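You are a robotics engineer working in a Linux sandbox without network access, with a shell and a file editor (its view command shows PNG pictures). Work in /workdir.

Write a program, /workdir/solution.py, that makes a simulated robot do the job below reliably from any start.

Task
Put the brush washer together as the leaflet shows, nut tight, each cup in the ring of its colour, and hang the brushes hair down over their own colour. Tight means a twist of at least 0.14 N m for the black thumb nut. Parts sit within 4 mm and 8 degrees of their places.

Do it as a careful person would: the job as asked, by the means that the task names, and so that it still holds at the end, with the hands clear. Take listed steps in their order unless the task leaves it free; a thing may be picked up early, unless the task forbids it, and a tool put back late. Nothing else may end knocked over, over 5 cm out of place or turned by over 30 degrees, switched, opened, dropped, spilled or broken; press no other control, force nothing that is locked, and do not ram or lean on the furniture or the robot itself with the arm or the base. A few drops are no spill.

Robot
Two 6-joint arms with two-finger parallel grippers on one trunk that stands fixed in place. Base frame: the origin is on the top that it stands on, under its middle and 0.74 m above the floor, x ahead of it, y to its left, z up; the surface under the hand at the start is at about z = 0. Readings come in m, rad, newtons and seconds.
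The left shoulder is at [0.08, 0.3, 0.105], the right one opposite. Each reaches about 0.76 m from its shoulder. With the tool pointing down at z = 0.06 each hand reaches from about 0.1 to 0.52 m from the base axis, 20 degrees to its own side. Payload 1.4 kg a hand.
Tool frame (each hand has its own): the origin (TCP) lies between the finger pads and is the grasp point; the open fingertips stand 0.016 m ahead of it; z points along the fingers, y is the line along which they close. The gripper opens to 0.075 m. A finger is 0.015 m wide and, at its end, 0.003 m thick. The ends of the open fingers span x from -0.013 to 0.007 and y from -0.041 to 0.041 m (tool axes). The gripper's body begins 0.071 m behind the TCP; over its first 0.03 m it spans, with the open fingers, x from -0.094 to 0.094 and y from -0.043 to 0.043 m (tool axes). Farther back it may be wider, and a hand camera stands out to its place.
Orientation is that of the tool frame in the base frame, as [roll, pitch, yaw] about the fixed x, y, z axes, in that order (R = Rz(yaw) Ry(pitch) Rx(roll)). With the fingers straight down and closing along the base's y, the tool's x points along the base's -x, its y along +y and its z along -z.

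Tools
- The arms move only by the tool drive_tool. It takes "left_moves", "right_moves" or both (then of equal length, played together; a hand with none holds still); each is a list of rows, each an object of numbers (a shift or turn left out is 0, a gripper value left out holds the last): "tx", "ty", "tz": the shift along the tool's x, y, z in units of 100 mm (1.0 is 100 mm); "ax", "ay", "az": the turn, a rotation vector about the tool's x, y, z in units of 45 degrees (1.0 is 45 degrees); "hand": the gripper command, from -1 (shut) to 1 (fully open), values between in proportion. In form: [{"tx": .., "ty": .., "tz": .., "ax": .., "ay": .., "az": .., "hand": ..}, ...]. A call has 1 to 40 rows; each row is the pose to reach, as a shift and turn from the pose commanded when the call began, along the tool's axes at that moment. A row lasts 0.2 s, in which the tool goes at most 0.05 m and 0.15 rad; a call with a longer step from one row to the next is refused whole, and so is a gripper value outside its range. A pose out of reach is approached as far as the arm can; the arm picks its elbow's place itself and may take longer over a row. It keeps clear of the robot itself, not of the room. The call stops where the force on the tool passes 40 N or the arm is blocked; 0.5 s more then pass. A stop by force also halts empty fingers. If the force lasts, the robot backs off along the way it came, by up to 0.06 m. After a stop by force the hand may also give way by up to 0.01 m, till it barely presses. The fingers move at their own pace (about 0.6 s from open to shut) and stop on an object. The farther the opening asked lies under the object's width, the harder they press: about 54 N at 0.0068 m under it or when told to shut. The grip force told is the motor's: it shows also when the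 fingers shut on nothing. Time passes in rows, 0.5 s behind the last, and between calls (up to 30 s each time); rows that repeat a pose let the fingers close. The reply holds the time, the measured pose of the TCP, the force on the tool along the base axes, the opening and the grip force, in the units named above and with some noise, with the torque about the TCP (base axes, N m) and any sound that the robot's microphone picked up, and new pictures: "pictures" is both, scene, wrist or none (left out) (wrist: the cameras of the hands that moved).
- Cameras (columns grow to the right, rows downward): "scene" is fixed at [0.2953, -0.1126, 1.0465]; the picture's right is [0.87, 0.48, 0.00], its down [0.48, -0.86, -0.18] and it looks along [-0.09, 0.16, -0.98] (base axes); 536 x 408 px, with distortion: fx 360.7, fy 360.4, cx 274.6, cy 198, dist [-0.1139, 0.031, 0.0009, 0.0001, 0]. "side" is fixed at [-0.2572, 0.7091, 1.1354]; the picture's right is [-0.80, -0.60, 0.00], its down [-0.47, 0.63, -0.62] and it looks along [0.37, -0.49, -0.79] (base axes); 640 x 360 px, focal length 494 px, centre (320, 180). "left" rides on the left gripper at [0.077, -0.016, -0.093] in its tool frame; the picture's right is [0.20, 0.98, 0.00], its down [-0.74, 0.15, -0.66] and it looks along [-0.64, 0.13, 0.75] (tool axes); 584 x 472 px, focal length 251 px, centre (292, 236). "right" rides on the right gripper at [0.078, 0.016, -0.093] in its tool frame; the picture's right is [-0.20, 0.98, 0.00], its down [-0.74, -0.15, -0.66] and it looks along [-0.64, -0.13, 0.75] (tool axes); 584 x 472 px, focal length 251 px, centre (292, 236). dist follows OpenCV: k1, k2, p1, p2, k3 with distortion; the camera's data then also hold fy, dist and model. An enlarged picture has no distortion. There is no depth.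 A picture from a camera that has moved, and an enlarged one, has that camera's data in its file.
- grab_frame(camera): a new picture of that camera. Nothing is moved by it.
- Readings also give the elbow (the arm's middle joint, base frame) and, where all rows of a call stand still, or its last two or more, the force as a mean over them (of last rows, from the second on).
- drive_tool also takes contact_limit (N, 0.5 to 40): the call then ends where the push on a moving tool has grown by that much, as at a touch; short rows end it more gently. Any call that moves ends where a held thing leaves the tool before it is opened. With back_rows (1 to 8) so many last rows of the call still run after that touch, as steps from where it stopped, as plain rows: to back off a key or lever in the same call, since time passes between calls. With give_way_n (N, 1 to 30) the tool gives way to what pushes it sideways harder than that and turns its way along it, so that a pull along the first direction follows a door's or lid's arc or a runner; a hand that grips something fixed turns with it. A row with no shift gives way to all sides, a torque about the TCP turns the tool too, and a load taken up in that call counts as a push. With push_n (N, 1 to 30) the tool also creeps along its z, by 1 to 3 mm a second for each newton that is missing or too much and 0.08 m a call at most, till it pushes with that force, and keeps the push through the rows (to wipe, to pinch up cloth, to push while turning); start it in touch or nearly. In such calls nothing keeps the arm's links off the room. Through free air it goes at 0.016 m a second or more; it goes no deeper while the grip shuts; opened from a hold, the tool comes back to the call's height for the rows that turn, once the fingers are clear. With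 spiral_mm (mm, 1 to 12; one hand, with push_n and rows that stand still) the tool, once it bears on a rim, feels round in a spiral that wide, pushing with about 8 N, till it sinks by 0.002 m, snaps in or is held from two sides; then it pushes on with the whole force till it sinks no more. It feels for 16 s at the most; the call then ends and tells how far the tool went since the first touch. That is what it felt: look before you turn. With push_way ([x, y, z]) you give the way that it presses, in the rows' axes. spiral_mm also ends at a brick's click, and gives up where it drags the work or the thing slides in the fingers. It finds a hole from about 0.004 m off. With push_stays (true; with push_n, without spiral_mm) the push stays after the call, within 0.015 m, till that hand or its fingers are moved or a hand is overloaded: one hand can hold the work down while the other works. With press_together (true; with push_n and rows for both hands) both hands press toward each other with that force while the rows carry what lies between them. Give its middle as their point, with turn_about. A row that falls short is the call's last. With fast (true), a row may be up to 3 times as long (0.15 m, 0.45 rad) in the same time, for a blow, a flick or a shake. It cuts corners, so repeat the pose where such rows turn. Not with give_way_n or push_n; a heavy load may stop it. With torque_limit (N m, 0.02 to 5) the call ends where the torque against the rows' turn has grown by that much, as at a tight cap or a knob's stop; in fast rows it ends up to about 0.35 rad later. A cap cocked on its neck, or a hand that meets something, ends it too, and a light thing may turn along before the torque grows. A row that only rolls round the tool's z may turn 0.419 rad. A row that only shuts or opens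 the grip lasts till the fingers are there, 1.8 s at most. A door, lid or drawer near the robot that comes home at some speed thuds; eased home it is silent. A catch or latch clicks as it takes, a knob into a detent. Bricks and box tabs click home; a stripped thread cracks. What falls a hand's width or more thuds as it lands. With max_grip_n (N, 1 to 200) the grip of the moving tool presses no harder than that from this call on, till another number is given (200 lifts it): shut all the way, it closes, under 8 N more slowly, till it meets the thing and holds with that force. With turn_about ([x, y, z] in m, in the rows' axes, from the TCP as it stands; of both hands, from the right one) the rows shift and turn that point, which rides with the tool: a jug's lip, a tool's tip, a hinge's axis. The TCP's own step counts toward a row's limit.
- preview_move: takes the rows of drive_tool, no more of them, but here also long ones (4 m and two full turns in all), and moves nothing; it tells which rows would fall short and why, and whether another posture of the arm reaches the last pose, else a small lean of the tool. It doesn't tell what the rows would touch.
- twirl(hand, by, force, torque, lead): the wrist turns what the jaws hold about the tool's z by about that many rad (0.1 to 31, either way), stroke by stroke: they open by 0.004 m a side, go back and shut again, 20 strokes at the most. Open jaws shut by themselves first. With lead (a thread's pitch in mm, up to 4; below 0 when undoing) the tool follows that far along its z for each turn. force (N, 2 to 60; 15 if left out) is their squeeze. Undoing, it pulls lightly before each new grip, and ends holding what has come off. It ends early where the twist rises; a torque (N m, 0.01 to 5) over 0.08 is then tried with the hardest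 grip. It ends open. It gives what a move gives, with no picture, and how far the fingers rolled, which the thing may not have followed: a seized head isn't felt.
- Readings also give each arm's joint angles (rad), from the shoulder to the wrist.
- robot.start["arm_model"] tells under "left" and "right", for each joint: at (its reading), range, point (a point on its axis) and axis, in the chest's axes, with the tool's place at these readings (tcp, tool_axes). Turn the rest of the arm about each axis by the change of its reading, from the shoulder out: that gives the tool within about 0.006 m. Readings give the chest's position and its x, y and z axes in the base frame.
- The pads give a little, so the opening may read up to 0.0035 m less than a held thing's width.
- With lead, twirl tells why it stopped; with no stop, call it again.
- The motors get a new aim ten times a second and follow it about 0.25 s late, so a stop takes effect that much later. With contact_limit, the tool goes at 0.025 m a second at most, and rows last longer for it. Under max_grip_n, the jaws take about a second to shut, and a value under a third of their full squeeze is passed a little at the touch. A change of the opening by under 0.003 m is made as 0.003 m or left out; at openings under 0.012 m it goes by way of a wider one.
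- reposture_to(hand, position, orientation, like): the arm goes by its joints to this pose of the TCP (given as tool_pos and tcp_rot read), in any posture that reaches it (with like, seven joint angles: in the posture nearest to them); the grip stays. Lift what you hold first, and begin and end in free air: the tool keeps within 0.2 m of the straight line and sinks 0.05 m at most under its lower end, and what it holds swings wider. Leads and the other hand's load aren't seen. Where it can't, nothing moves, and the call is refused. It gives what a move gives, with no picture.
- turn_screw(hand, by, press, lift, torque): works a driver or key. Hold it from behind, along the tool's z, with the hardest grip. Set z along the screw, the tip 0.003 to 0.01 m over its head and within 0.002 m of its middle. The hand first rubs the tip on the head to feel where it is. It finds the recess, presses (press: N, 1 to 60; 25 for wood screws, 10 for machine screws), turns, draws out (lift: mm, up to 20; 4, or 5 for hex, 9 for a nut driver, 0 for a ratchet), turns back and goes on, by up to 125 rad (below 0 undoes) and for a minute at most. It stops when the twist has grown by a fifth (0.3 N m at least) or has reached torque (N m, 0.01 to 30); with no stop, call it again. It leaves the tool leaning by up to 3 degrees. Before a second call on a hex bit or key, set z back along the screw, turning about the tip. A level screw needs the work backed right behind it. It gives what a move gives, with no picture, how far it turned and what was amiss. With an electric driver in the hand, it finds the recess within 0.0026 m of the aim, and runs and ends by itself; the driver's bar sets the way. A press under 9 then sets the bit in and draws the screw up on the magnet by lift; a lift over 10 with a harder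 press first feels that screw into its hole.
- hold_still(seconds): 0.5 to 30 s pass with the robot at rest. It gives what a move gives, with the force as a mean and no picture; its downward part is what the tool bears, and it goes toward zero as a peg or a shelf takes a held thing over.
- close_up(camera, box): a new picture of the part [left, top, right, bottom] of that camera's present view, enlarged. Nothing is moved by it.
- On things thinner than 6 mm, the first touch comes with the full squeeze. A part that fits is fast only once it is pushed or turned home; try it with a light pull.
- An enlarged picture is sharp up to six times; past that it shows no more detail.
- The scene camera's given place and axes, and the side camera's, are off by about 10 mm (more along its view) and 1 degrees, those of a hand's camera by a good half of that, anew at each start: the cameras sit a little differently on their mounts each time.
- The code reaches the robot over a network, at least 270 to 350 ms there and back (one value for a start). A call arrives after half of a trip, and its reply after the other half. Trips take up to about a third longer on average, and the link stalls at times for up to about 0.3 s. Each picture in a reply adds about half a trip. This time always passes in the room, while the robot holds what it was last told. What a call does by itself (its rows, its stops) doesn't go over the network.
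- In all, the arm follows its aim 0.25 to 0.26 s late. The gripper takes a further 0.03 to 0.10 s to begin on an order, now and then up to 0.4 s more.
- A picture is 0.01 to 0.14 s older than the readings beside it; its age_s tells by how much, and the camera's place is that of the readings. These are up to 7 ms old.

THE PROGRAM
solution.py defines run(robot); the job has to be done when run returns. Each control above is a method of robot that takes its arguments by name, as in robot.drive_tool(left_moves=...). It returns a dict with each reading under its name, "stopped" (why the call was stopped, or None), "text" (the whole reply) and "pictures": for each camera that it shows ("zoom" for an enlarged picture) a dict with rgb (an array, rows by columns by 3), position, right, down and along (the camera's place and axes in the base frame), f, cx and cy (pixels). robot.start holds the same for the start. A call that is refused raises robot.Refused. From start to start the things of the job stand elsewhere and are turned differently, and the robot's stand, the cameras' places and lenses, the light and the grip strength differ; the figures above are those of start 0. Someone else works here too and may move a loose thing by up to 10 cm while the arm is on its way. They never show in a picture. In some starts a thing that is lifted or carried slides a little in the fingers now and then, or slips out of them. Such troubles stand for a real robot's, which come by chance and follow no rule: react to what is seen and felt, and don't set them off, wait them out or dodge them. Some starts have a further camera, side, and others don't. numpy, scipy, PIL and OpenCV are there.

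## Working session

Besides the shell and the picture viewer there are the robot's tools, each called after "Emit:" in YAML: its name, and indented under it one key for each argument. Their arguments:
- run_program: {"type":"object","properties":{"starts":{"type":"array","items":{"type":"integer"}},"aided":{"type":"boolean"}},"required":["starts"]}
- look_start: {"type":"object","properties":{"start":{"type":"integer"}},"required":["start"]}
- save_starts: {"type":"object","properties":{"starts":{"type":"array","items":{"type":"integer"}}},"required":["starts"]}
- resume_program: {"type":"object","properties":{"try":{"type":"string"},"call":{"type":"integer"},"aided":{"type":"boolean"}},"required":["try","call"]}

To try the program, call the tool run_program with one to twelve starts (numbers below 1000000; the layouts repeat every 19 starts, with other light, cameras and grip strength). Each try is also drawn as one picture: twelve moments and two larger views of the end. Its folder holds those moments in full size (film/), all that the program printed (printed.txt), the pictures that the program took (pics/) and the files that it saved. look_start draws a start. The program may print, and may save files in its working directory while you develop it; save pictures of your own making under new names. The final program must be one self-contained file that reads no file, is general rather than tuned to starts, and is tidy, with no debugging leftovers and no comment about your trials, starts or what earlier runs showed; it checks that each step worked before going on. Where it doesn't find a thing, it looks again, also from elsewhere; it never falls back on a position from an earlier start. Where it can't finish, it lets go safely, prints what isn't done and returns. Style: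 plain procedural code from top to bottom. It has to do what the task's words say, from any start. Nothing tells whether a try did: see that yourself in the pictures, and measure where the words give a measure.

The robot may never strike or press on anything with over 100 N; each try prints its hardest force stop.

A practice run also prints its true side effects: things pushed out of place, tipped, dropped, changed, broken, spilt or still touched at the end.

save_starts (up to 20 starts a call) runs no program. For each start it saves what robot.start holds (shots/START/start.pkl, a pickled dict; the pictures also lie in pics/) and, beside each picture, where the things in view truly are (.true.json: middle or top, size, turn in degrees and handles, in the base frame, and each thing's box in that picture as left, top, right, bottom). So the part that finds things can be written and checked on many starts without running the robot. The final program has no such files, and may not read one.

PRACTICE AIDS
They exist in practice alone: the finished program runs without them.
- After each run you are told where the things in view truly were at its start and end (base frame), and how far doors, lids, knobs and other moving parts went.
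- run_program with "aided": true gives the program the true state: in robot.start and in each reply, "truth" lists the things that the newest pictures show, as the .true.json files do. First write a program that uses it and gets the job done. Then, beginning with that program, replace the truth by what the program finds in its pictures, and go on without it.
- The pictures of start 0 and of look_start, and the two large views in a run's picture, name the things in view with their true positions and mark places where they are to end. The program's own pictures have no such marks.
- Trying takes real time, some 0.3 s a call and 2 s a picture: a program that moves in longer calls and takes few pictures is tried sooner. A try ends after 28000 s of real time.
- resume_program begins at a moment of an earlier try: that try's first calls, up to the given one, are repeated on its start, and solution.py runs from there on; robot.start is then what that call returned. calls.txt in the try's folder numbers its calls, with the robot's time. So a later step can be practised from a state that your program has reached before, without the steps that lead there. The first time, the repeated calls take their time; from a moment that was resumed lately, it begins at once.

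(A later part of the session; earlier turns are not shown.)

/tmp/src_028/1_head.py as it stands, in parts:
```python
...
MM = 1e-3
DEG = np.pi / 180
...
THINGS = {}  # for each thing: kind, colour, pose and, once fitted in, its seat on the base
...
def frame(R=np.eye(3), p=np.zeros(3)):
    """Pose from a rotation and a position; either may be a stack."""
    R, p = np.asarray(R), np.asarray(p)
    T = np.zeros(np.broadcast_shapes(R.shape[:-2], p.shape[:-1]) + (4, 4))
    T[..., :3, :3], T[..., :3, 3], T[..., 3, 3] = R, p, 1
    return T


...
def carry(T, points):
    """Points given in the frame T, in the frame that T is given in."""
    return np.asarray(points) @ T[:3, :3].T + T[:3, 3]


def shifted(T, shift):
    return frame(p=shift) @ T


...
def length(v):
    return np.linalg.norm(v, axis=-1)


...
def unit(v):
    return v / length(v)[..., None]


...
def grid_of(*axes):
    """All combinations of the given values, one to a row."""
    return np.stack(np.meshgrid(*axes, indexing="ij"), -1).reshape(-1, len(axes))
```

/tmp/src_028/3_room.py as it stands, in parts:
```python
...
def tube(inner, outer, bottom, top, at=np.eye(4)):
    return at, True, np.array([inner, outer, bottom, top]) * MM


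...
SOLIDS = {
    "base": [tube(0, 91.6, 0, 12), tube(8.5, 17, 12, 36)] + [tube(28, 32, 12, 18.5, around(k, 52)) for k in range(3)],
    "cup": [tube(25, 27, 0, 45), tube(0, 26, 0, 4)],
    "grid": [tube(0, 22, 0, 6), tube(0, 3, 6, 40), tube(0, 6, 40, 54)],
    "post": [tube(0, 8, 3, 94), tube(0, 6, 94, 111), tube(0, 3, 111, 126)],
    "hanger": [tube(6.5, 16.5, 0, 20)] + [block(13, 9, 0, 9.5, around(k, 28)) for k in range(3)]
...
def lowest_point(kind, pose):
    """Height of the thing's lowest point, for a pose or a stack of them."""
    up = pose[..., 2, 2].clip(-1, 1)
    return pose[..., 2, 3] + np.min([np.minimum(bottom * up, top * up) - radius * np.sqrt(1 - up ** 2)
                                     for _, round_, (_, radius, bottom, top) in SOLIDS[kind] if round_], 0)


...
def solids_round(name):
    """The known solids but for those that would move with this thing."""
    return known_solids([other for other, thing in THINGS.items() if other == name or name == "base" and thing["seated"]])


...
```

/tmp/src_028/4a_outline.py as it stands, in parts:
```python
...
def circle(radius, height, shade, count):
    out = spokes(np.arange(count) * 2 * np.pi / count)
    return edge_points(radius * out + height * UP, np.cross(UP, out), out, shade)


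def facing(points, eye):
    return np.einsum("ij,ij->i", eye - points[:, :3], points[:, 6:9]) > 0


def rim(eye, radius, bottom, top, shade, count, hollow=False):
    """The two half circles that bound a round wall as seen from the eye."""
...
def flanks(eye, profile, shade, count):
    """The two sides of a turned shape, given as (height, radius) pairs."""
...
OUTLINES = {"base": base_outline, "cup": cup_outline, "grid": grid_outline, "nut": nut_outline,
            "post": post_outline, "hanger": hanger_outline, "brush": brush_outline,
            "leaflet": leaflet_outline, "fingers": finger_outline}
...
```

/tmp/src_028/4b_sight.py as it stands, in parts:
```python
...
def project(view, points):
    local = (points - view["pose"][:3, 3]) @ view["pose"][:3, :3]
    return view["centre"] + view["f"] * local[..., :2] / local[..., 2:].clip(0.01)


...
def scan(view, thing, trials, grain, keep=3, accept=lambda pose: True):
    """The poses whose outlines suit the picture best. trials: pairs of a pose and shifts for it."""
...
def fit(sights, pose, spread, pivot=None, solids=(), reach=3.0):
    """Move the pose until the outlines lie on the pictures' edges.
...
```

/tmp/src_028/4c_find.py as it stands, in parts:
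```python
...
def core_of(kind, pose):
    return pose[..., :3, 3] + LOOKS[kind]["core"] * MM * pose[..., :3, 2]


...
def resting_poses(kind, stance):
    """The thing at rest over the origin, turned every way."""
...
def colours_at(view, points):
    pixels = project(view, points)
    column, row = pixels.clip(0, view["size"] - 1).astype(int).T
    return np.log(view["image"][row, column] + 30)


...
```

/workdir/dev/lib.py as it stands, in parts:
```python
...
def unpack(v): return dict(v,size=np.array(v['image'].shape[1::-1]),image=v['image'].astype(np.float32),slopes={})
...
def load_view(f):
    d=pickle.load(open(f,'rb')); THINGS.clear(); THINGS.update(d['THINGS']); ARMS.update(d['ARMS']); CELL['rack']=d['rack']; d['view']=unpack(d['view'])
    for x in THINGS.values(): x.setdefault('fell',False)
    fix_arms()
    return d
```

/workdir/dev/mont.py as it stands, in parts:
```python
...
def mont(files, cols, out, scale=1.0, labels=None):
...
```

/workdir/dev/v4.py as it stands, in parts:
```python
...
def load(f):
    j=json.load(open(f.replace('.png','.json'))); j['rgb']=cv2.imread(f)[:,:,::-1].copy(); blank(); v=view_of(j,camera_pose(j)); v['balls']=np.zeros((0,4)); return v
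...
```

```bash
cd /workdir; ls runs | tail -8; for r in runs/029_*; do echo $r; grep -n -i "nut" $r/log.txt | cut -c1-170 | head -14; done; cat dev/lib.py dev/mont.py
```

```text
027_start8
027_start9
029_start13
029_start20
029_start23
029_start25
029_start29
029_start9
runs/029_start13
runs/029_start20
287:[392 852s cpu82] MARK fit in the nut
288:[396 863s cpu82] seen nut 0.96 moved [ 1.5  8.2 -0.4] [-0. -0.  0.] err[-0.4 -1.5 -0.4] tilt0
289:[399 870s cpu82] gripped nut left 27.00 [ 0.2  0.8  1.9  0.4  0.1 -0.5] tilt/lean [-16.  -0.]
290:[401 872s cpu82] held nut 1 0.88 [-0.9 -0.2  0.3 -0.   1.4  0. ] rel[-1.  -0.6  1.9] tilt1 mytilt 1.00
291:[401 872s cpu82] MARK holding nut
293:[403 876s cpu83] DROPPED nut [391.2  43.6 137.5]
294:[406 882s cpu83] SLIP nut [387.8  44.2 137.7]
295:[406 882s cpu83] TROUBLE nut the nut has slipped out of the fingers
296:[406 882s cpu83] MARK fit in the nut
297:[408 889s cpu85] seen nut 1.00 moved [0. 0. 0.] [-0. -0.  0.] err[-2.  -8.6  0. ] tilt0
298:[411 902s cpu86] seen nut 0.88 moved [-2.8  6.  -3.9] [ 0.7  1.7 -0. ] err[-5.  -2.8 -3.9] tilt0
299:[414 910s cpu86] gripped nut left 26.50 [-0.2  0.2  0.8  0.3  0.2 -0.1] tilt/lean [-6.3 -0.8]
300:[416 912s cpu86] held nut 1 0.93 [-0.4 -0.3  1.1 -0.  -1.6 -0. ] rel[-2.  -0.5 -0.7] tilt1 mytilt 0.69
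301:[416 912s cpu86] MARK holding nut
runs/029_start23
278:[372 881s cpu91] MARK fit in the nut
279:[377 901s cpu92] TROUBLE nut the nut is not where it was
280:[377 901s cpu92] MARK fit in the nut
281:[379 907s cpu92] seen nut 0.92 moved [0. 0. 0.] [ 0.  0. -0.] err[ 0.9 -3.1 -2. ] tilt16
282:[381 912s cpu92] seen nut 0.66 moved [-19.5  -5.2   8.4] [ 0. -0.  0.] err[-18.6  -8.3   6.4] tilt16
283:[381 912s cpu92] TROUBLE nut the nut has been moved
284:[381 912s cpu92] MARK fit in the nut
285:[383 915s cpu93] seen nut 0.69 moved [ 4.7 -1.4 -1.2] [ 0.  0. -0.] err[-13.9  -9.7   5.2] tilt16
286:[386 923s cpu93] gripped nut right 0.00 [ 0.7 -4.   0.6  0.9 -0.  -0.2] tilt/lean [-24.   0.]
287:[388 928s cpu93] TROUBLE nut the fingers have not got the nut
288:[388 928s cpu93] MARK fit in the nut
289:[390 930s cpu93] seen nut 0.67 moved [ 4.9  6.4 -3.9] [ 0. -0.  0.] err[-9.  -7.3  1.3] tilt17
290:[393 938s cpu93] gripped nut right 26.80 [ 1.4 -0.3 -0.1  0.2  0.  -0.4] tilt/lean [-24.   0.]
291:[395 940s cpu93] held nut 1 0.91 [  7.3   0.1  -8.4   0.1 -19.4  -0. ] rel[-1.1 -6.8 -5.4] tilt17 mytilt 19.11
runs/029_start25
297:[412 886s cpu97] MARK fit in the nut
298:[416 896s cpu98] seen nut 0.85 moved [23.6  9.3 -2.3] [-0. -0.  0.] err[ 2.9 -4.5 -2.3] tilt0
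299:[416 896s cpu98] TROUBLE nut the nut has been moved
300:[416 896s cpu98] MARK fit in the nut
301:[418 898s cpu98] seen nut 0.85 moved [-0.2  2.8  2.1] [-0.  0.  0.] err[ 2.7 -1.7 -0.2] tilt0
302:[423 907s cpu98] gripped nut left 26.90 [ 2.4 -1.7  1.8  0.2  0.2 -0.5] tilt/lean [-16.  -0.]
303:[425 909s cpu98] held nut 1 0.90 [-1.5 -0.2  0.1 -0.1 -0.2 -0. ] rel[-0.2  3.4  1.9] tilt1 mytilt 0.87
304:[425 909s cpu98] MARK holding nut
306:[428 914s cpu99] DROPPED nut [398.1  76.3 155.4]
307:[431 921s cpu99] SLIP nut [396.   77.7 155.6]
308:[431 921s cpu99] TROUBLE nut the nut has slipped out of the fingers
309:[431 921s cpu99] MARK fit in the nut
310:[433 927s cpu101] seen nut 0.88 moved [0. 0. 0.] [-0. -0. -0.] err[-5.6 -3.2  0. ] tilt180
312:[436 940s cpu102] seen nut 0.78 moved [ 3.   1.  -2.3] [-2.8  2.3  0. ] err[-2.2 -2.5 -2.3] tilt180
runs/029_start29
332:[476 1033s cpu130] MARK fit in the nut
334:[480 1044s cpu130] TROUBLE nut the nut is not where it was
335:[480 1044s cpu130] MARK fit in the nut
336:[483 1055s cpu131] seen nut 1.00 moved [0. 0. 0.] [-0.  0.  0.] err[0.2 0.6 0. ] tilt0
337:[485 1061s cpu131] seen nut 0.96 moved [ 1.1  0.6 -1.3] [-0. -0. -0.] err[ 1.3  1.2 -1.3] tilt0
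338:[492 1072s cpu131] gripped nut left 26.70 [-0.6  0.9  0.4 -0.3  0.2 -0.2] tilt/lean [-16.  -0.]
339:[494 1074s cpu131] held nut 1 0.90 [ 1.1 -0.3 -0.2 -0.   0.7  0. ] rel[ 2.7  3.1 -0.1] tilt1 mytilt 0.82
340:[494 1074s cpu131] MARK holding nut
342:[497 1080s cpu132] DROPPED nut [155.5 196.2  96.3]
343:[500 1087s cpu132] SLIP nut [155.2 195.5  96.6]
344:[500 1087s cpu132] TROUBLE nut the nut has slipped out of the fingers
345:[500 1087s cpu132] MARK fit in the nut
346:[502 1092s cpu135] seen nut 0.90 moved [0. 0. 0.] [0. 0. 0.] err[-1.3  0.2  0. ] tilt180
348:[504 1104s cpu136] seen nut 0.75 moved [1.1 2.  1.6] [-1.   1.8  0. ] err[-0.   1.9  1.6] tilt180
runs/029_start9
275:[351 824s cpu79] MARK fit in the nut
276:[356 843s cpu80] seen nut 0.92 moved [-0.2 -2.  -3. ] [-0.1  0.   0. ] err[-7.  -6.7 -3. ] tilt0
277:[359 850s cpu80] gripped nut right 27.00 [ 1.1  0.2  1.1 -0.2  0.1 -0.3] tilt/lean [-23.9   0. ]
278:[361 853s cpu80] held nut 1 0.94 [-0.2  0.3  0.5  0.   1.1 -0. ] rel[-5.2 -3.2  0.1] tilt0 mytilt 1.35
279:[361 853s cpu80] MARK holding nut
281:[363 856s cpu80] DROPPED nut [422.2 -34.  137.2]
282:[366 862s cpu80] SLIP nut [422.5 -33.6 139.1]
283:[366 862s cpu80] TROUBLE nut the nut has slipped out of the fingers
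284:[366 862s cpu80] MARK fit in the nut
285:[368 868s cpu82] seen nut 0.88 moved [0. 0. 0.] [ 0. -0. -0.] err[-9.4 -5.   6. ] tilt119
286:[370 875s cpu83] seen nut 0.73 moved [-1.6 -0.8 13. ] [  -4.3  126.3 -124.1] err[-19.   -6.4  10.8] tilt119
287:[370 875s cpu83] TROUBLE nut the nut has been moved
288:[370 875s cpu83] MARK fit in the nut
289:[372 878s cpu84] seen nut 0.79 moved [ -4.1   2.8 -14. ] [ 47.7 -20.    8.5] err[-20.   -5.3   2.8] tilt119
import json,time,sys,pickle,glob
for f in sorted(glob.glob('/workdir/src/[1-5]*.py')): exec(compile(open(f).read(),f,'exec'))
from mont import mont
MOUNTS = {"left": nudge([0.07751, -0.0161, -0.09337, -0.59918, -0.48836, 1.30371]), "right": nudge([0.0776, 0.01614, -0.09269, -0.51459, -0.63262, 1.68974])}
CELL['felt']=[]
def fix_arms():
    for h in HANDS: ARMS[h].setdefault('told_mount',MOUNTS[h])
np.set_printoptions(precision=2,suppress=True,linewidth=200); cv2.setNumThreads(1)
CAND=[]
def dev_candidate(view,name,pose,share): CAND.append((name,pose,share))
def unpack(v): return dict(v,size=np.array(v['image'].shape[1::-1]),image=v['image'].astype(np.float32),slopes={})
def lying(c,az,half,roll=0): 
    R=spin(2,az)@spin(1,np.pi/2)@spin(2,roll); return frame(R,np.array(c)-half*R[:,2])
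def truths(s):
    T=json.load(open(f'/workdir/shots/{s}/pics/000_scene.true.json'))['things']; out={}
    for cam in ('side','left','right'):
        for t in json.load(open(f'/workdir/shots/{s}/pics/000_{cam}.true.json'))['things']:
            if not any(t['centre']==u['centre'] for u in T): T.append(t)
    for t in T:
        kind=[k for k in ('base','cup','grid','post','hanger','nut','brush') if k in t['name']][0]; c=np.array(t['centre']); y=t['yaw']*DEG
        col=[k for k in COLOURS if k in t['name']]; name=(col[0]+' ' if col else '')+kind
        if kind in('grid','brush'): name+=' %d'%(1+sum(n.startswith(name) for n in out))
        if kind=='post': P=lying(c,y+np.pi,.063,np.pi/2)
        elif kind=='brush': P=lying(c,y-np.pi/2,.085)
        elif kind=='hanger': P=frame(spin(2,y+np.pi/2),np.array(t['handles'][0])*[1,1,0])
        else: P=frame(spin(2,y+np.pi/2),c*[1,1,0])
        out[name]=dict(kind=kind,pose=P,colour=col[0] if col else None)
    return out
def blank():
    THINGS.clear(); CELL.update(rack=[],rng=np.random.default_rng(0))
    for h in HANDS: ARMS[h]=dict(offsets=np.zeros(6),origin=SHOULDERS[h],mount=MOUNTS[h],told_mount=MOUNTS[h],q=RESTS[h],holds=None,width=.075)
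    for n in ['leaflet','base']+[c+' cup' for c in COLOURS]+['grid 1','grid 2','grid 3','hanger']+[f'{c} brush {i}' for c in COLOURS for i in (1,2)]+['post','nut']:
        w=n.split(); THINGS[n]=dict(kind=[k for k in w if k in SOLIDS][0],colour=w[0] if w[0] in COLOURS else None,pose=None,seated=False,fell=False,failed=[],jams=0)
def draw(view,items,im=None,size=1):
    im=view['image'].clip(0,255).astype(np.uint8)[:,:,::-1].copy() if im is None else im
    for thing,pose in items:
        P=outline(view,thing,pose); u,n,off,st=nearest_edges(view,P,2.5); hid=hidden(P[:,:3],view['pose'][:3,3],[],view['balls'])
        for p,o,s,h in zip(u,off,st,hid):
            if np.abs(p).max()<5000: cv2.circle(im,tuple(np.round((p-.5)*8).astype(int).tolist()),8*size,(255,0,255) if h else (0,255,0) if s>.035 and abs(o)<1.3 else (0,0,255),-1,cv2.LINE_AA,3)
    return im
POST=[]
def dev_post(*a): POST.append(np.round(a,2))
def load_ck(f):
    n,a,t,c=pickle.load(open(f,'rb')); ARMS.update(a); THINGS.clear(); THINGS.update(t); CELL.update(c)
    for x in THINGS.values(): x.setdefault('fell',False)
    fix_arms()
def load_view(f):
    d=pickle.load(open(f,'rb')); THINGS.clear(); THINGS.update(d['THINGS']); ARMS.update(d['ARMS']); CELL['rack']=d['rack']; d['view']=unpack(d['view'])
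    for x in THINGS.values(): x.setdefault('fell',False)
    fix_arms()
    return d
import sys, numpy as np, cv2
def mont(files, cols, out, scale=1.0, labels=None):
    ims=[cv2.imread(f) if isinstance(f,str) else f for f in files]
    ims=[cv2.resize(i,None,fx=scale,fy=scale,interpolation=cv2.INTER_AREA if scale<1 else cv2.INTER_CUBIC) for i in ims]
    h=max(i.shape[0] for i in ims); w=max(i.shape[1] for i in ims)
    rows=(len(ims)+cols-1)//cols
    M=np.zeros((rows*h,cols*w,3),np.uint8)
    for k,i in enumerate(ims):
        r,c=divmod(k,cols); M[r*h:r*h+i.shape[0],c*w:c*w+i.shape[1]]=i
        lab=labels[k] if labels else (files[k].split('/')[-1] if isinstance(files[k],str) else str(k))
        cv2.putText(M,str(lab),(c*w+3,r*h+14),0,0.45,(0,0,0),3); cv2.putText(M,str(lab),(c*w+3,r*h+14),0,0.45,(0,255,255),1)
    cv2.imwrite(out,M)
if __name__=='__main__':
    mont(sys.argv[4:],int(sys.argv[2]),sys.argv[1],float(sys.argv[3]))
```

```bash
cd /workdir/dev; export OMP_NUM_THREADS=1; cat > n1.py <<'E'
from lib import *
ims=[];labs=[]
for f in sorted(glob.glob('/workdir/runs/029_*/s*_seen.pkl')):
    d=pickle.load(open(f,'rb'))
    if d['name']!='nut': continue
    v=unpack(d['view']); T=[t for t in d['truth'] if 'nut' in t['name']]
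    u=project(v,core_of('nut',d['pose'])); dist=length(d['pose'][:3,3]-v['pose'][:3,3]); r=int(v['f']*0.028/dist)
    im=cv2.getRectSubPix(v['image'],(2*r,2*r),tuple(map(float,u)))
    im=(255*(im/255)**0.6).clip(0,255).astype(np.uint8)[:,:,::-1]
    ims.append(cv2.resize(im,(200,200),interpolation=cv2.INTER_CUBIC)); labs.append(f"{f.split('start')[1][:8]} t{T[0]['tilt'] if T else ''} m{np.arccos(d['pose'][2,2].clip(-1,1))/DEG:.0f} {2*r}")
print(len(ims)); mont(ims[:48],8,'/tmp/m.png',1,labs)
E
timeout 200 python3 n1.py
```

```text
38
```

View /tmp/m.png

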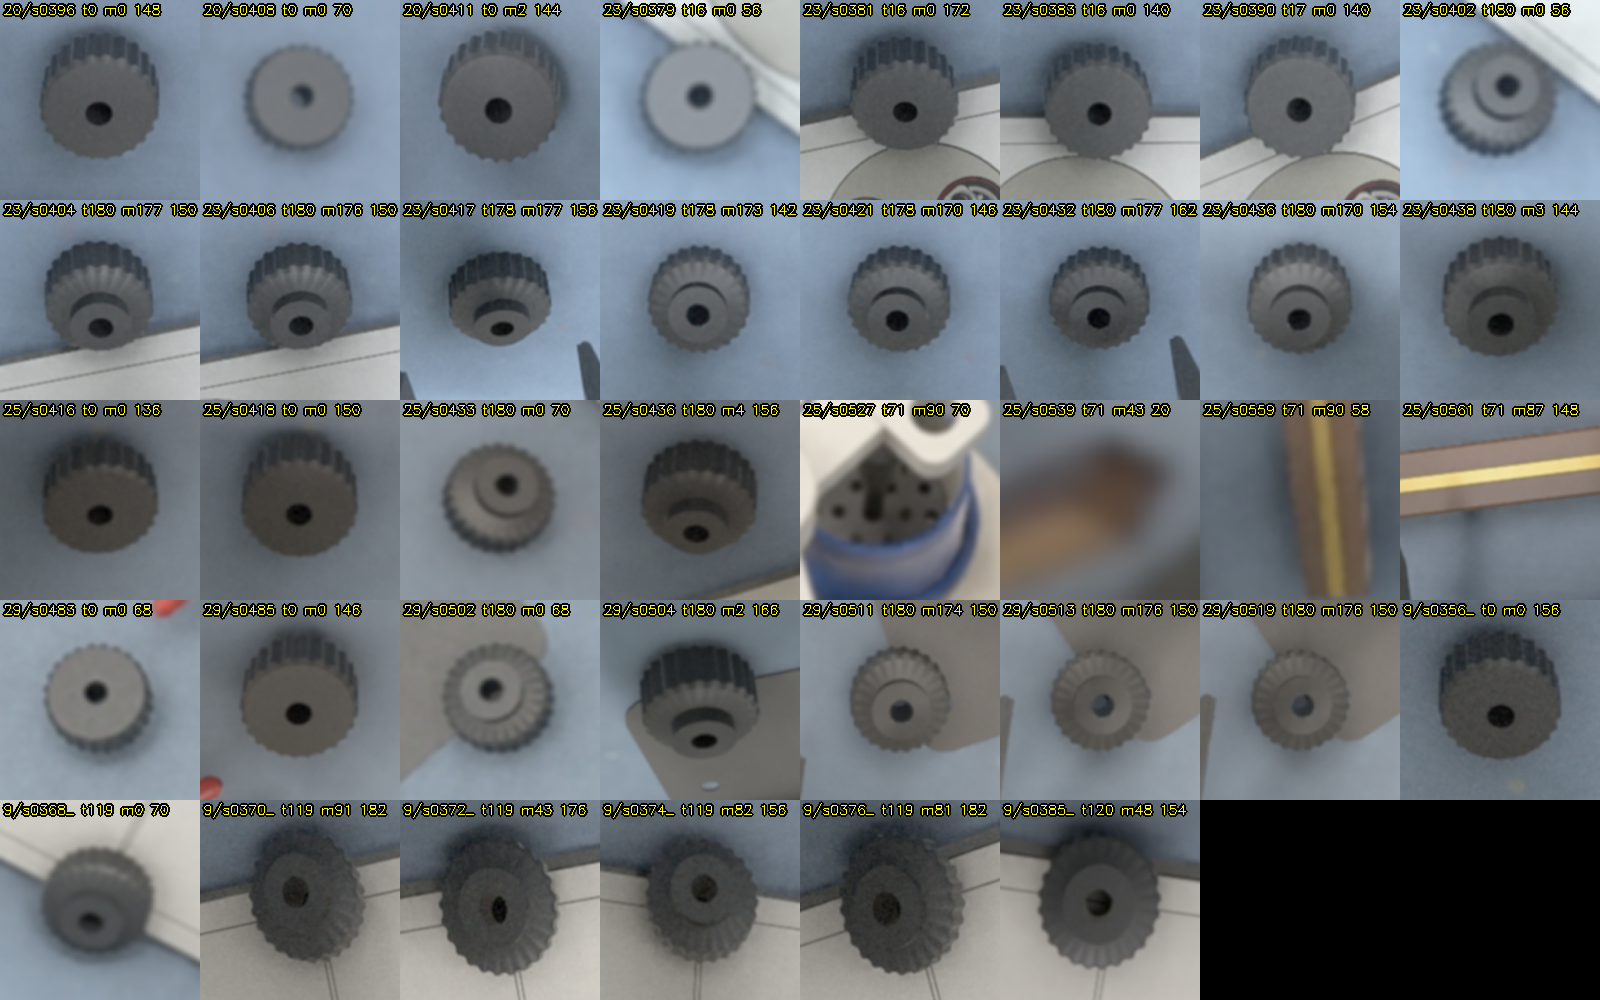

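```bash
cd /workdir/dev; export OMP_NUM_THREADS=1; cat > n2.py <<'E'
from lib import *
def nut_outline(eye, _):
    parts=[rim(eye, 13.8, 7, 16, "dark", 36), flanks(eye, [(8, 13.8), (15, 13.8)], "dark", 3)]
    if eye[2] > 16: parts.append(circle(3, 16, "dark", 20))
    boss = circle(7.5, 0, "any", 20)
    if eye[2] < 0: parts += [circle(3, 0, "dark", 20), boss]
    else: parts.append(boss[facing(boss, eye)])
    parts.append(flanks(eye, [(0.5, 7.5), (3.5, 7.5)], "any", 2))
    return np.vstack(parts)
OUTLINES['nut']=nut_outline
SOLIDS['nut']=[tube(3,13.5,7,16),tube(3,7.5,0,7)]
ims=[]
for f,st in (('29/s0504',180),('23/s0417',180),('25/s0436',180),('23/s0404',180),('29/s0485',0),('9/s0356',0)):
    a,b=f.split('/'); d=load_view(f'/workdir/runs/029_start{a}/{b}_seen.pkl'); v=d['view']; th=THINGS['nut']
    c=core_of('nut',d['pose'])*[1,1,0]
    st_=np.arange(-8,9)*.001
    P=scan(v,th,[(shifted(resting_poses('nut',st)[0],c),grid_of(st_,st_,[-.004,0,.004]))],0.001,1)[0]
    P,sh=fit([(v,th)],P,[6,6,5,.5,.5,0],frame(p=core_of('nut',P)))
    print(f,sh,P[:3,3]/MM,lowest_point('nut',P)/MM)
    u=project(v,core_of('nut',P)); dist=length(P[:3,3]-v['pose'][:3,3]); r=int(v['f']*0.022/dist)
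    im=cv2.getRectSubPix(v['image'],(2*r,2*r),tuple(map(float,u-.5)))
    im=cv2.resize((255*(im/255)**0.5).clip(0,255).astype(np.uint8)[:,:,::-1],(500,500),interpolation=cv2.INTER_CUBIC); k=500/(2*r)
    for rr,z,col in ((3,0,(0,255,0)),(7.5,0,(0,255,0)),(7.5,4,(255,255,0)),(13.8,7,(0,255,255)),(13.8,16,(0,0,255)),(3,16,(0,0,255))):
        for p in (project(v,carry(P,circle(rr,z,'any',24)[:,:3]*MM))-u)*k+250: cv2.circle(im,tuple(p.astype(int).tolist()),1,col,-1)
    ims.append(im)
mont(ims,3,'/tmp/m.png')
E
timeout 200 python3 n2.py
```

```text
29/s0504 0.7125 [ 73.94 204.98  21.41] 5.34804267843245
23/s0417 0.8658536585365854 [ 319.52 -129.04   14.19] -1.8738063422034916
25/s0436 0.6585365853658537 [487.96 -62.08  17.44] 1.4066952395830923
23/s0404 0.813953488372093 [ 467.6  -132.04   15.39] -0.67764947034556
29/s0485 0.9516129032258065 [174.8  228.82   2.59] 2.565049368702467
9/s0356 0.8939393939393939 [ 443.01 -101.96    0.42] 0.39615940555682067
```

View /tmp/m.png

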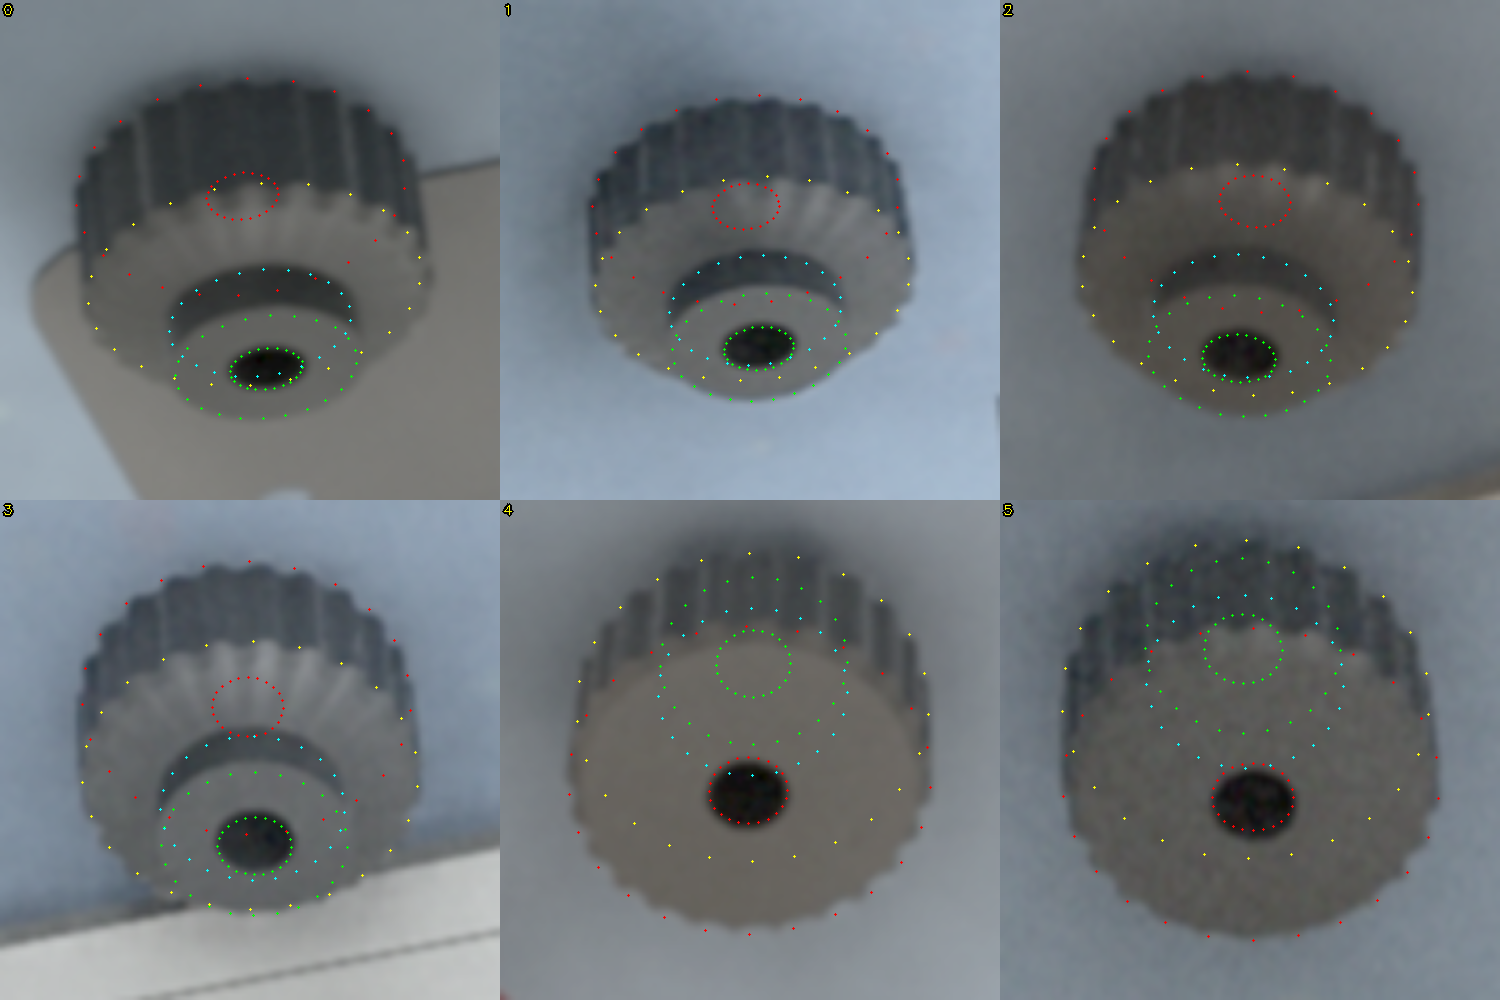

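```bash
cd /workdir/dev; export OMP_NUM_THREADS=1; cat > n3.py <<'E'
from lib import *
def nut_outline(eye, _):
    parts = [rim(eye, 13.8, 6.5, 16, "dark", 36), flanks(eye, [(7, 13.8), (15, 13.8)], "dark", 4),
             flanks(eye, [(0.5, 8), (3, 8)], "any", 2), circle(3.1, 16, "dark", 14), circle(3.1, 0, "dark", 14)]
    boss = np.vstack([circle(8, 0, "any", 18), circle(8, 3.5, "any", 18)])
    return np.vstack(parts + [boss[facing(boss, eye)]])
OUTLINES['nut']=nut_outline
SOLIDS['nut']=[tube(0,13.5,6,16),tube(0,8,0,6)]
def even(v,P):
    up=(v['pose'][:3,3]-P[:3,3])@P[:3,2]>0.02
    c=[colours_at(v,carry(P,circle(r,16,'any',24)[:,:3]*MM)) for r in (5.5,7,8.5,10)]
    return np.percentile(np.ptp(np.mean(c,2),axis=0),75)
fs=sorted(glob.glob('/workdir/runs/029_*/s*_seen.pkl'))+sorted(glob.glob('/workdir/runs/027_*/s*_seen.pkl'))
for f in fs:
    d=pickle.load(open(f,'rb'))
    if d['name']!='nut': continue
    d=load_view(f); v=d['view']; th=THINGS['nut']; T=[t for t in d['truth'] if 'nut' in t['name']]
    c=core_of('nut',d['pose'])*[1,1,0]; steps=np.arange(-.012,.0121,.002); sh=grid_of(steps,steps,[0.]); res=[]; t0=time.time()
    for st in range(0,181,15):
        for P in scan(v,th,[(shifted(t,c),sh) for t in resting_poses('nut',st)],.002,1):
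            P,s=fit([(v,th)],P,[6,6,3,8,8,8],frame(p=core_of('nut',P)),solids_round('nut'),3)
            res.append((s,np.arccos(P[2,2].clip(-1,1))/DEG,unit(v['pose'][:3,3]-P[:3,3])@P[:3,2],even(v,P),lowest_point('nut',P)/MM))
    res=np.array(sorted(res)[::-1]); a=res[res[:,2]>0][:1]; b=res[res[:,2]<=0][:1]
    print(f.split('runs/')[1][:-9],'t',T[0]['tilt'] if T else '',a,b,round(time.time()-t0,1))
E
timeout 500 python3 n3.py
```

```text
029_start20/s0396 t 0 [[0.97 4.39 0.8  0.05 1.45]] [[  0.68 144.68  -1.     0.26   0.52]] 2.2
029_start20/s0408 t 0 [[1.   7.04 0.96 0.01 1.1 ]] [[  0.72 177.35  -0.98   0.03  -0.2 ]] 1.5
029_start20/s0411 t 0 [[0.9  3.39 0.87 0.05 1.26]] [[  0.58 166.99  -0.96   0.25   3.71]] 1.6
029_start23/s0379 t 16 [[ 0.93 23.8   0.95  0.01  0.53]] [[  0.67 155.19  -1.     0.01   1.25]] 1.1
029_start23/s0381 t 16 [[ 0.92 12.27  0.76  0.05 -0.93]] [[  0.64 133.    -0.99   0.43  -0.98]] 1.1
029_start23/s0383 t 16 [[ 0.9  12.67  0.87  0.06 -0.74]] [[  0.69 151.81  -0.96   0.33   0.4 ]] 1.0
029_start23/s0390 t 17 [[ 0.98 14.87  0.88  0.04 -0.89]] [[  0.72 152.01  -0.96   0.31   0.01]] 1.0
029_start23/s0402 t 180 [[ 0.83 14.34  0.85  0.33  0.05]] [[  0.95 177.82  -0.92   0.47  -0.22]] 1.0
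029_start23/s0404 t 180 [[ 0.73 69.17  0.77  0.41 -0.2 ]] [[  0.94 178.15  -0.74   0.43  -1.78]] 1.0
029_start23/s0406 t 180 [[ 0.67 50.12  0.8   0.48  0.34]] [[  0.94 178.28  -0.76   0.48  -1.57]] 1.0
029_start23/s0417 t 178 [[ 0.61 63.41  0.72  0.42  1.86]] [[  0.93 177.41  -0.64   0.23  -1.39]] 1.0
029_start23/s0419 t 178 [[ 0.81 15.39  0.81  0.36 -1.38]] [[  0.97 179.55  -0.92   0.4   -0.26]] 1.0
029_start23/s0421 t 178 [[ 0.76  4.76  0.84  0.63 -2.77]] [[  1.   178.69  -0.86   0.51   0.76]] 1.0
029_start23/s0432 t 180 [[ 0.76  6.04  0.84  0.59 -3.07]] [[  0.96 179.06  -0.87   0.45   0.05]] 1.0
029_start23/s0436 t 180 [[ 0.83  3.69  0.86  0.54 -1.35]] [[  0.96 177.4   -0.89   0.37   3.  ]] 1.0
029_start23/s0438 t 180 [[ 0.78 23.88  0.99  0.39 -1.25]] [[  0.95 177.19  -0.83   0.33   2.44]] 1.0
029_start25/s0416 t 0 [[0.9  4.42 0.74 0.03 2.4 ]] [[  0.6  133.3   -0.95   0.31  -1.06]] 1.0
029_start25/s0418 t 0 [[0.87 5.47 0.78 0.04 1.94]] [[  0.62 167.4   -0.9    0.29   5.24]] 1.0
029_start25/s0433 t 180 [[ 0.86  6.96  0.86  0.35 -0.75]] [[  0.93 178.76  -0.92   0.46   0.17]] 1.0
029_start25/s0436 t 180 [[ 0.64 11.58  0.82  0.22 -1.81]] [[  0.9  176.02  -0.67   0.18   1.  ]] 1.0
029_start25/s0527 t 71 [[ 0.2  58.81  0.21  0.09 -0.12]] [[  0.92 126.86  -0.24   0.07  -1.04]] 1.1
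029_start25/s0539 t 71 [[ 0.73 17.58  0.53  0.09  0.65]] [[  0.62 155.42  -0.44   0.16  -2.99]] 1.0
029_start25/s0559 t 71 [[ 0.55 44.06  0.95  0.27 -0.08]] [[ 0.64 91.6  -0.12  0.06 -1.43]] 1.0
029_start25/s0561 t 71 [[ 0.39 77.59  0.17  0.07 -0.35]] [[ 0.47 92.5  -0.09  0.07 -1.26]] 1.0
029_start29/s0483 t 0 [[1.   7.1  0.91 0.03 1.09]] [[  0.74 172.93  -0.98   0.18   2.29]] 1.0
029_start29/s0485 t 0 [[0.93 4.64 0.79 0.02 1.03]] [[  0.67 149.95  -0.99   0.4    0.57]] 1.0
029_start29/s0502 t 180 [[ 1.   16.15  0.85  0.29  0.11]] [[  1.   178.69  -0.95   0.25  -0.03]] 1.0
029_start29/s0504 t 180 [[ 0.73 11.99  0.74  0.42  0.42]] [[  0.81 176.14  -0.55   0.22   3.37]] 1.0
029_start29/s0511 t 180 [[ 0.95 17.83  0.84  0.22 -1.49]] [[  1.   179.86  -0.95   0.3    2.  ]] 1.0
029_start29/s0513 t 180 [[ 1.   12.53  0.93  0.2  -2.72]] [[  0.95 179.5   -0.98   0.28   3.14]] 1.0
029_start29/s0519 t 180 [[ 1.   10.18  0.95  0.18 -2.97]] [[  0.9  179.36  -0.98   0.27   2.86]] 1.0
029_start9/s0356 t 0 [[ 0.98  4.15  0.75  0.07 -0.56]] [[  0.71 101.49  -0.73   0.08   0.61]] 1.0
029_start9/s0368 t 119 [[ 0.76 66.54  0.77  0.18  0.15]] [[  0.93 120.98  -0.84   0.23   0.27]] 1.0
029_start9/s0370 t 119 [[ 0.79 70.16  0.87  0.14  0.77]] [[  0.82 120.35  -0.95   0.18   0.39]] 1.1
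029_start9/s0372 t 119 [[ 0.71 71.76  0.97  0.19  0.05]] [[  0.87 118.51  -0.99   0.21  -0.07]] 1.0
029_start9/s0374 t 119 [[ 0.83 73.41  0.87  0.2   0.66]] [[  0.9  120.54  -0.95   0.22   0.33]] 1.0
029_start9/s0376 t 119 [[ 0.83 63.17  0.84  0.13  1.15]] [[  0.86 118.62  -0.94   0.22   0.33]] 1.0
029_start9/s0385 t 120 [[ 0.9  56.2   0.99  0.24  3.14]] [[  0.82 119.71  -1.     0.22   2.72]] 1.0
027_start12/s0308 t 0 [[0.93 3.45 0.77 0.03 2.58]] [[  0.62 146.91  -1.     0.34   1.36]] 1.1
027_start13/s0320 t 0 [[0.94 4.   0.76 0.05 1.44]] [[  0.65 165.5   -0.9    0.39   4.29]] 1.0
027_start14/s0298 t 0 [[0.89 4.88 0.78 0.04 2.91]] [[  0.6  146.34  -1.     0.3    1.56]] 1.0
027_start15/s0297 t 0 [[ 0.94  4.32  0.68  0.03 -2.06]] [[  0.67 161.51  -0.88   0.24  -0.07]] 1.0
027_start16/s0283 t 0 [[ 0.89  4.77  0.69  0.03 -1.35]] [[  0.68 161.8   -0.89   0.27   0.93]] 1.0
027_start17/s0294 t 0 [[ 0.98  3.87  0.69  0.02 -2.76]] [[  0.68 163.92  -0.86   0.21   0.38]] 1.0
027_start18/s0271 t 0 [[0.95 4.12 0.79 0.07 1.52]] [[  0.72 150.43  -0.99   0.26   1.15]] 1.0
027_start22/s0297 t 0 [[0.91 2.63 0.68 0.03 6.1 ]] [[  0.51 151.98  -0.93   0.3    1.48]] 1.0
027_start24/s0296 t 0 [[ 0.94  4.25  0.68  0.02 -0.99]] [[  0.59 165.35  -0.84   0.29   1.59]] 1.0
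027_start8/s0264 t 0 [[0.92 4.92 0.78 0.03 1.92]] [[  0.68 166.59  -0.91   0.27   3.9 ]] 1.0
```

```bash
cd /workdir/dev; export OMP_NUM_THREADS=1; cat > n4.py <<'E'
from lib import *
PAR={}
def nut_outline(eye, _):
    R,b,t,h=PAR['p']
    parts = [rim(eye, R, b, t, "dark", 36), flanks(eye, [(7, R), (15, R)], "dark", 4),
             flanks(eye, [(0.5, 8), (3, 8)], "any", 2), circle(h, 16, "dark", 14), circle(h, 0, "dark", 14)]
    boss = np.vstack([circle(8, 0, "any", 18), circle(8, 3.5, "any", 18)])
    return np.vstack(parts + [boss[facing(boss, eye)]])
OUTLINES['nut']=nut_outline
SOLIDS['nut']=[tube(0,13.5,6,16),tube(0,8,0,6)]
D=[]
for f in sorted(glob.glob('/workdir/runs/027_*/s*_seen.pkl'))+sorted(glob.glob('/workdir/runs/027_*/s*_held0.pkl')):
    d=pickle.load(open(f,'rb'))
    if d['name']=='nut': D.append(f)
for p in [(13.8,6.5,16,3.1),(13.8,6,16,3.1),(13.8,6,15.5,3.1),(13.8,5.5,16,3.1),(13.6,6,16,3.1),(13.6,6,15.5,3.1),(14,6,16,3.1),(13.8,6,15,3.1),(13.8,7,15,3.1),(13.8,6.5,15.3,3.1)]:
    PAR['p']=p; out=[]
    for f in D:
        d=load_view(f); v=d['view']; P=d['pose']
        P,s=fit([(v,THINGS['nut'])],P,[6,6,6,8,8,8],frame(p=core_of('nut',P)),[],3)
        e=unit((v['pose'][:3,3]-P[:3,3])*[1,1,0])
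        out.append(('held' in f,s,P[:3,2]@e/DEG,(P[:3,3]-d['pose'][:3,3])[2]/MM))
    out=np.array(out); print(p,out[out[:,0]==0].mean(0),out[out[:,0]==1].mean(0),out.std(0))
E
timeout 500 python3 n4.py
```

```text
(13.8, 6.5, 16, 3.1) [ 0.    0.92 -4.    1.8 ] [ 1.    0.9  -0.18  0.61] [0.42 0.05 1.81 0.92]
(13.8, 6, 16, 3.1) [ 0.    0.93 -4.03  0.98] [ 1.    0.91 -0.73  0.19] [0.42 0.04 1.58 0.71]
(13.8, 6, 15.5, 3.1) [ 0.    0.95 -2.41  1.78] [1.   0.91 0.78 0.62] [0.42 0.04 1.58 0.81]
(13.8, 5.5, 16, 3.1) [ 0.    0.89 -3.89 -0.06] [ 1.    0.9  -1.12 -0.18] [0.42 0.04 1.39 0.57]
(13.6, 6, 16, 3.1) [ 0.    0.92 -3.93  2.27] [ 1.    0.91 -0.59  0.57] [0.42 0.04 1.57 1.04]
(13.6, 6, 15.5, 3.1) [ 0.    0.94 -2.25  3.17] [1.   0.91 0.99 1.  ] [0.42 0.04 1.57 1.19]
(14, 6, 16, 3.1) [ 0.    0.93 -4.02 -0.36] [ 1.    0.9  -0.91 -0.14] [0.42 0.04 1.51 0.57]
(13.8, 6, 15, 3.1) [ 0.    0.95 -0.68  2.58] [1.   0.91 2.42 1.09] [0.42 0.04 1.61 1.  ]
(13.8, 7, 15, 3.1) [ 0.    0.95 -0.68  3.8 ] [1.   0.92 3.07 1.84] [0.42 0.04 1.92 1.25]
(13.8, 6.5, 15.3, 3.1) [ 0.    0.94 -1.8   2.79] [1.   0.92 1.77 1.16] [0.42 0.04 1.75 1.06]
```

```bash
cd /workdir; grep -n -E "MARK fit|TROUBLE|DROPPED|SKIP|SLIP|checked .*brush|seen .*brush|gripped .*brush" runs/029_start20/log.txt | sed -n '/first blue brush/,$p' | cut -c1-190 | head -70; cat runs/029_start20/printed.txt | tail -5 | cut -c1-300
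```

```text
343:[501 1145s cpu90] MARK fit in the first blue brush
344:[503 1151s cpu91] seen first blue brush 0.88 moved [-5.1  8.8  1.8] [ 0.4  0.1 -0. ] err[-4.   2.1  1.1] tilt90
345:[505 1153s cpu91] seen first blue brush 0.83 moved [-1.2  0.3  0.1] [ 0.3 -0.   0. ] err[-5.2  2.4  1.5] tilt90
346:[508 1159s cpu91] gripped first blue brush left 8.40 [ 0.  -1.4  0.6  0.6  0.  -0.4] tilt/lean [-34.3  -0. ]
350:[512 1166s cpu91] DROPPED first blue brush [428.  304.3  91.5]
351:[514 1169s cpu91] SLIP first blue brush [427.8 304.   90.6]
352:[514 1169s cpu91] TROUBLE first blue brush the first blue brush has slipped out of the fingers
353:[514 1169s cpu91] MARK fit in the first blue brush
354:[539 1207s cpu96] seen first blue brush 0.67 moved [0. 0. 0.] [0. 0. 0.] err[-4.4  0.4  3.5] tilt76
355:[541 1212s cpu97] TROUBLE first blue brush the first blue brush is not where it was
356:[541 1212s cpu98] MARK fit in the first blue brush
357:[554 1231s cpu100] seen first blue brush 0.79 moved [0. 0. 0.] [ 0. -0.  0.] err[ 1.6 -0.8  3.5] tilt76
359:[556 1237s cpu102] TROUBLE first blue brush the first blue brush is not where it was
360:[556 1237s cpu102] MARK fit in the first blue brush
361:[558 1242s cpu103] seen first blue brush 0.82 moved [0. 0. 0.] [-0. -0. -0.] err[ 0.6 -1.2  3.5] tilt76
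363:[560 1251s cpu105] seen first blue brush 0.68 moved [-1.1 26.  -1.6] [  1.5 -13.8   0.2] err[-6.   5.1  4.1] tilt76
364:[560 1251s cpu105] TROUBLE first blue brush the first blue brush has been moved
365:[560 1251s cpu105] MARK fit in the first blue brush
367:[563 1265s cpu106] TROUBLE first blue brush the first blue brush is not where it was
368:[563 1265s cpu106] MARK fit in the first blue brush
369:[576 1284s cpu109] seen first blue brush 0.83 moved [0. 0. 0.] [-0.  0. -0.] err[ 1.5 -0.4  3.5] tilt76
370:[578 1291s cpu110] seen first blue brush 0.72 moved [-2.7 24.   0.3] [  1.6 -12.    0.2] err[-5.6  6.5  6.2] tilt76
371:[578 1291s cpu110] TROUBLE first blue brush the first blue brush has been moved
372:[578 1291s cpu110] SKIP first blue brush
373:[578 1291s cpu110] MARK fit in the second blue brush
374:[580 1300s cpu111] seen second blue brush 0.88 moved [ 1.1  6.1 -2.4] [-0.2  0.2  0. ] err[ 0.7 -0.3 -3.8] tilt90
375:[583 1306s cpu111] gripped second blue brush left 10.30 [1.2 0.3 1.4 0.2 0.1 0.2] tilt/lean [-15.2   0. ]
386:[590 1328s cpu113] TROUBLE second blue brush the pose is out of reach
387:[590 1328s cpu113] MARK fit in the second blue brush
408:[614 1380s cpu118] checked second blue brush 2 0.87 [-1.1 -1.  -0.1  1. ] rel[1.3 0.5 2.3] tilt1
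409:[614 1380s cpu118] MARK fit in the first red brush
411:[618 1394s cpu119] TROUBLE first red brush the first red brush is not where it was
412:[618 1394s cpu119] MARK fit in the first red brush
413:[637 1424s cpu126] seen first red brush 0.72 moved [0. 0. 0.] [-0.  0.  0.] err[-3.6  0.3  1.5] tilt95
415:[639 1430s cpu127] seen first red brush 0.94 moved [2.2 2.8 5. ] [-4.3 -1.8 -0. ] err[-2.9  0.9  0.1] tilt95
416:[641 1432s cpu128] seen first red brush 0.94 moved [ 0.8  0.9 -0.2] [-0.2 -0.4  0. ] err[-2.5  1.4 -0.5] tilt95
417:[644 1439s cpu128] gripped first red brush left 10.00 [-0.1  0.5 -0.4  0.   0.4 -0.5] tilt/lean [-33.8 -12.1]
439:[668 1489s cpu134] checked first red brush 2 0.70 [ 0.3 -0.7 -0.4  0.7] rel[ 1.4 -0.   2. ] tilt1
440:[668 1489s cpu134] MARK fit in the second red brush
442:[672 1506s cpu135] seen second red brush 0.88 moved [-1.3  8.9  1.7] [ 0.1 -0.3  0. ] err[-4.5  1.9  0.7] tilt90
443:[675 1512s cpu135] gripped second red brush left 9.20 [ 2.1 -0.8  1.4  0.2  0.6 -0.3] tilt/lean [-34.9  -0. ]
447:[679 1525s cpu136] DROPPED second red brush [258.7  56.8 240. ]
448:[681 1528s cpu136] SLIP second red brush [259.   57.7 239.2]
449:[681 1528s cpu136] TROUBLE second red brush the second red brush has slipped out of the fingers
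450:[681 1528s cpu136] MARK fit in the second red brush
451:[684 1538s cpu137] seen second red brush 0.90 moved [0. 0. 0.] [0. 0. 0.] err[-1.6 -6.4 -4.5] tilt81
452:[684 1538s cpu137] TROUBLE second red brush no hand can take the second red brush
453:[684 1538s cpu137] MARK fit in the second red brush
454:[685 1538s cpu137] seen second red brush 0.96 moved [0. 0. 0.] [-0.  0. -0.] err[-1.4 -6.3 -4.5] tilt81
455:[685 1538s cpu138] TROUBLE second red brush no hand can take the second red brush
456:[685 1538s cpu138] MARK fit in the second red brush
457:[686 1538s cpu138] seen second red brush 0.92 moved [0. 0. 0.] [-0.  0. -0.] err[-1.4 -6.3 -4.5] tilt81
458:[686 1538s cpu138] TROUBLE second red brush no hand can take the second red brush
459:[686 1538s cpu138] MARK fit in the second red brush
460:[687 1538s cpu138] seen second red brush 0.92 moved [0. 0. 0.] [-0.  0. -0.] err[-1.6 -6.3 -4.5] tilt81
461:[687 1538s cpu139] TROUBLE second red brush no hand can take the second red brush
462:[687 1538s cpu139] MARK fit in the second red brush
463:[688 1538s cpu139] seen second red brush 0.94 moved [0. 0. 0.] [-0.  0. -0.] err[-1.4 -6.3 -4.5] tilt81
464:[688 1538s cpu139] TROUBLE second red brush no hand can take the second red brush
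465:[688 1538s cpu139] SKIP second red brush
466:[688 1538s cpu139] MARK fit in the first yellow brush
467:[690 1549s cpu140] seen first yellow brush 0.89 moved [ 5.5  5.4 -3.1] [-0.7 -0.  -0. ] err[ 3.9 -0.8 -5.5] tilt90
468:[693 1556s cpu140] gripped first yellow brush left 10.30 [ 1.8  0.5  2.1 -0.2  0.4 -0.5] tilt/lean [-30.7  -0. ]
496:[719 1609s cpu145] checked first yellow brush 2 0.79 [ 1.2  0.3 -1.4  0.2] rel[-0.5 -0.6  1.5] tilt0
497:[719 1609s cpu145] MARK fit in the second yellow brush
499:[723 1630s cpu147] seen second yellow brush 0.91 moved [ 4.   8.2 -3.1] [-0.6 -0.3 -0. ] err[ 3.7  1.8 -5.1] tilt90
500:[725 1632s cpu147] seen second yellow brush 0.95 moved [-0.7 -0.1  0.5] [ 0. -0. -0.] err[ 3.1  1.6 -4.5] tilt90
501:[728 1638s cpu147] gripped second yellow brush left 10.30 [ 3.3  1.2  2.3 -0.4  0.6  0.3] tilt/lean [-30.6  -0. ]
523:[750 1690s cpu153] checked second yellow brush 2 0.81 [ 1.2 -1.1 -0.4  0.5] rel[0.8 0.1 0.8] tilt0
Trying to fit in the second red brush: no hand can take the second red brush.
Trying to fit in the second red brush: no hand can take the second red brush.
Trying to fit in the second red brush: no hand can take the second red brush.
Trying to fit in the second red brush: no hand can take the second red brush.
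All done.
```

```bash
cd /workdir/runs/029_start20; ls s05[3-7]* s061[0-9]* s063* s068[0-5]*; python3 /workdir/dev/mont.py /tmp/m.png 3 0.9 v0541_tr* v0556_tr* v0560_seen* v0563_tr* v0578_seen* v0618_tr*
```

```text
s0539_seen.pkl
s0541_trouble.pkl
s0554_seen.pkl
s0556_trouble.pkl
s0558_seen.pkl
s0560_seen.pkl
s0560_trouble.pkl
s0563_trouble.pkl
s0576_seen.pkl
s0578_seen.pkl
s0578_trouble.pkl
s0613_seen.pkl
s0614_check0.pkl
s0614_check1.pkl
s0618_trouble.pkl
s0637_seen.pkl
s0639_seen.pkl
s0681_trouble.pkl
s0684_seen.pkl
s0684_trouble.pkl
s0685_seen.pkl
s0685_trouble.pkl
```

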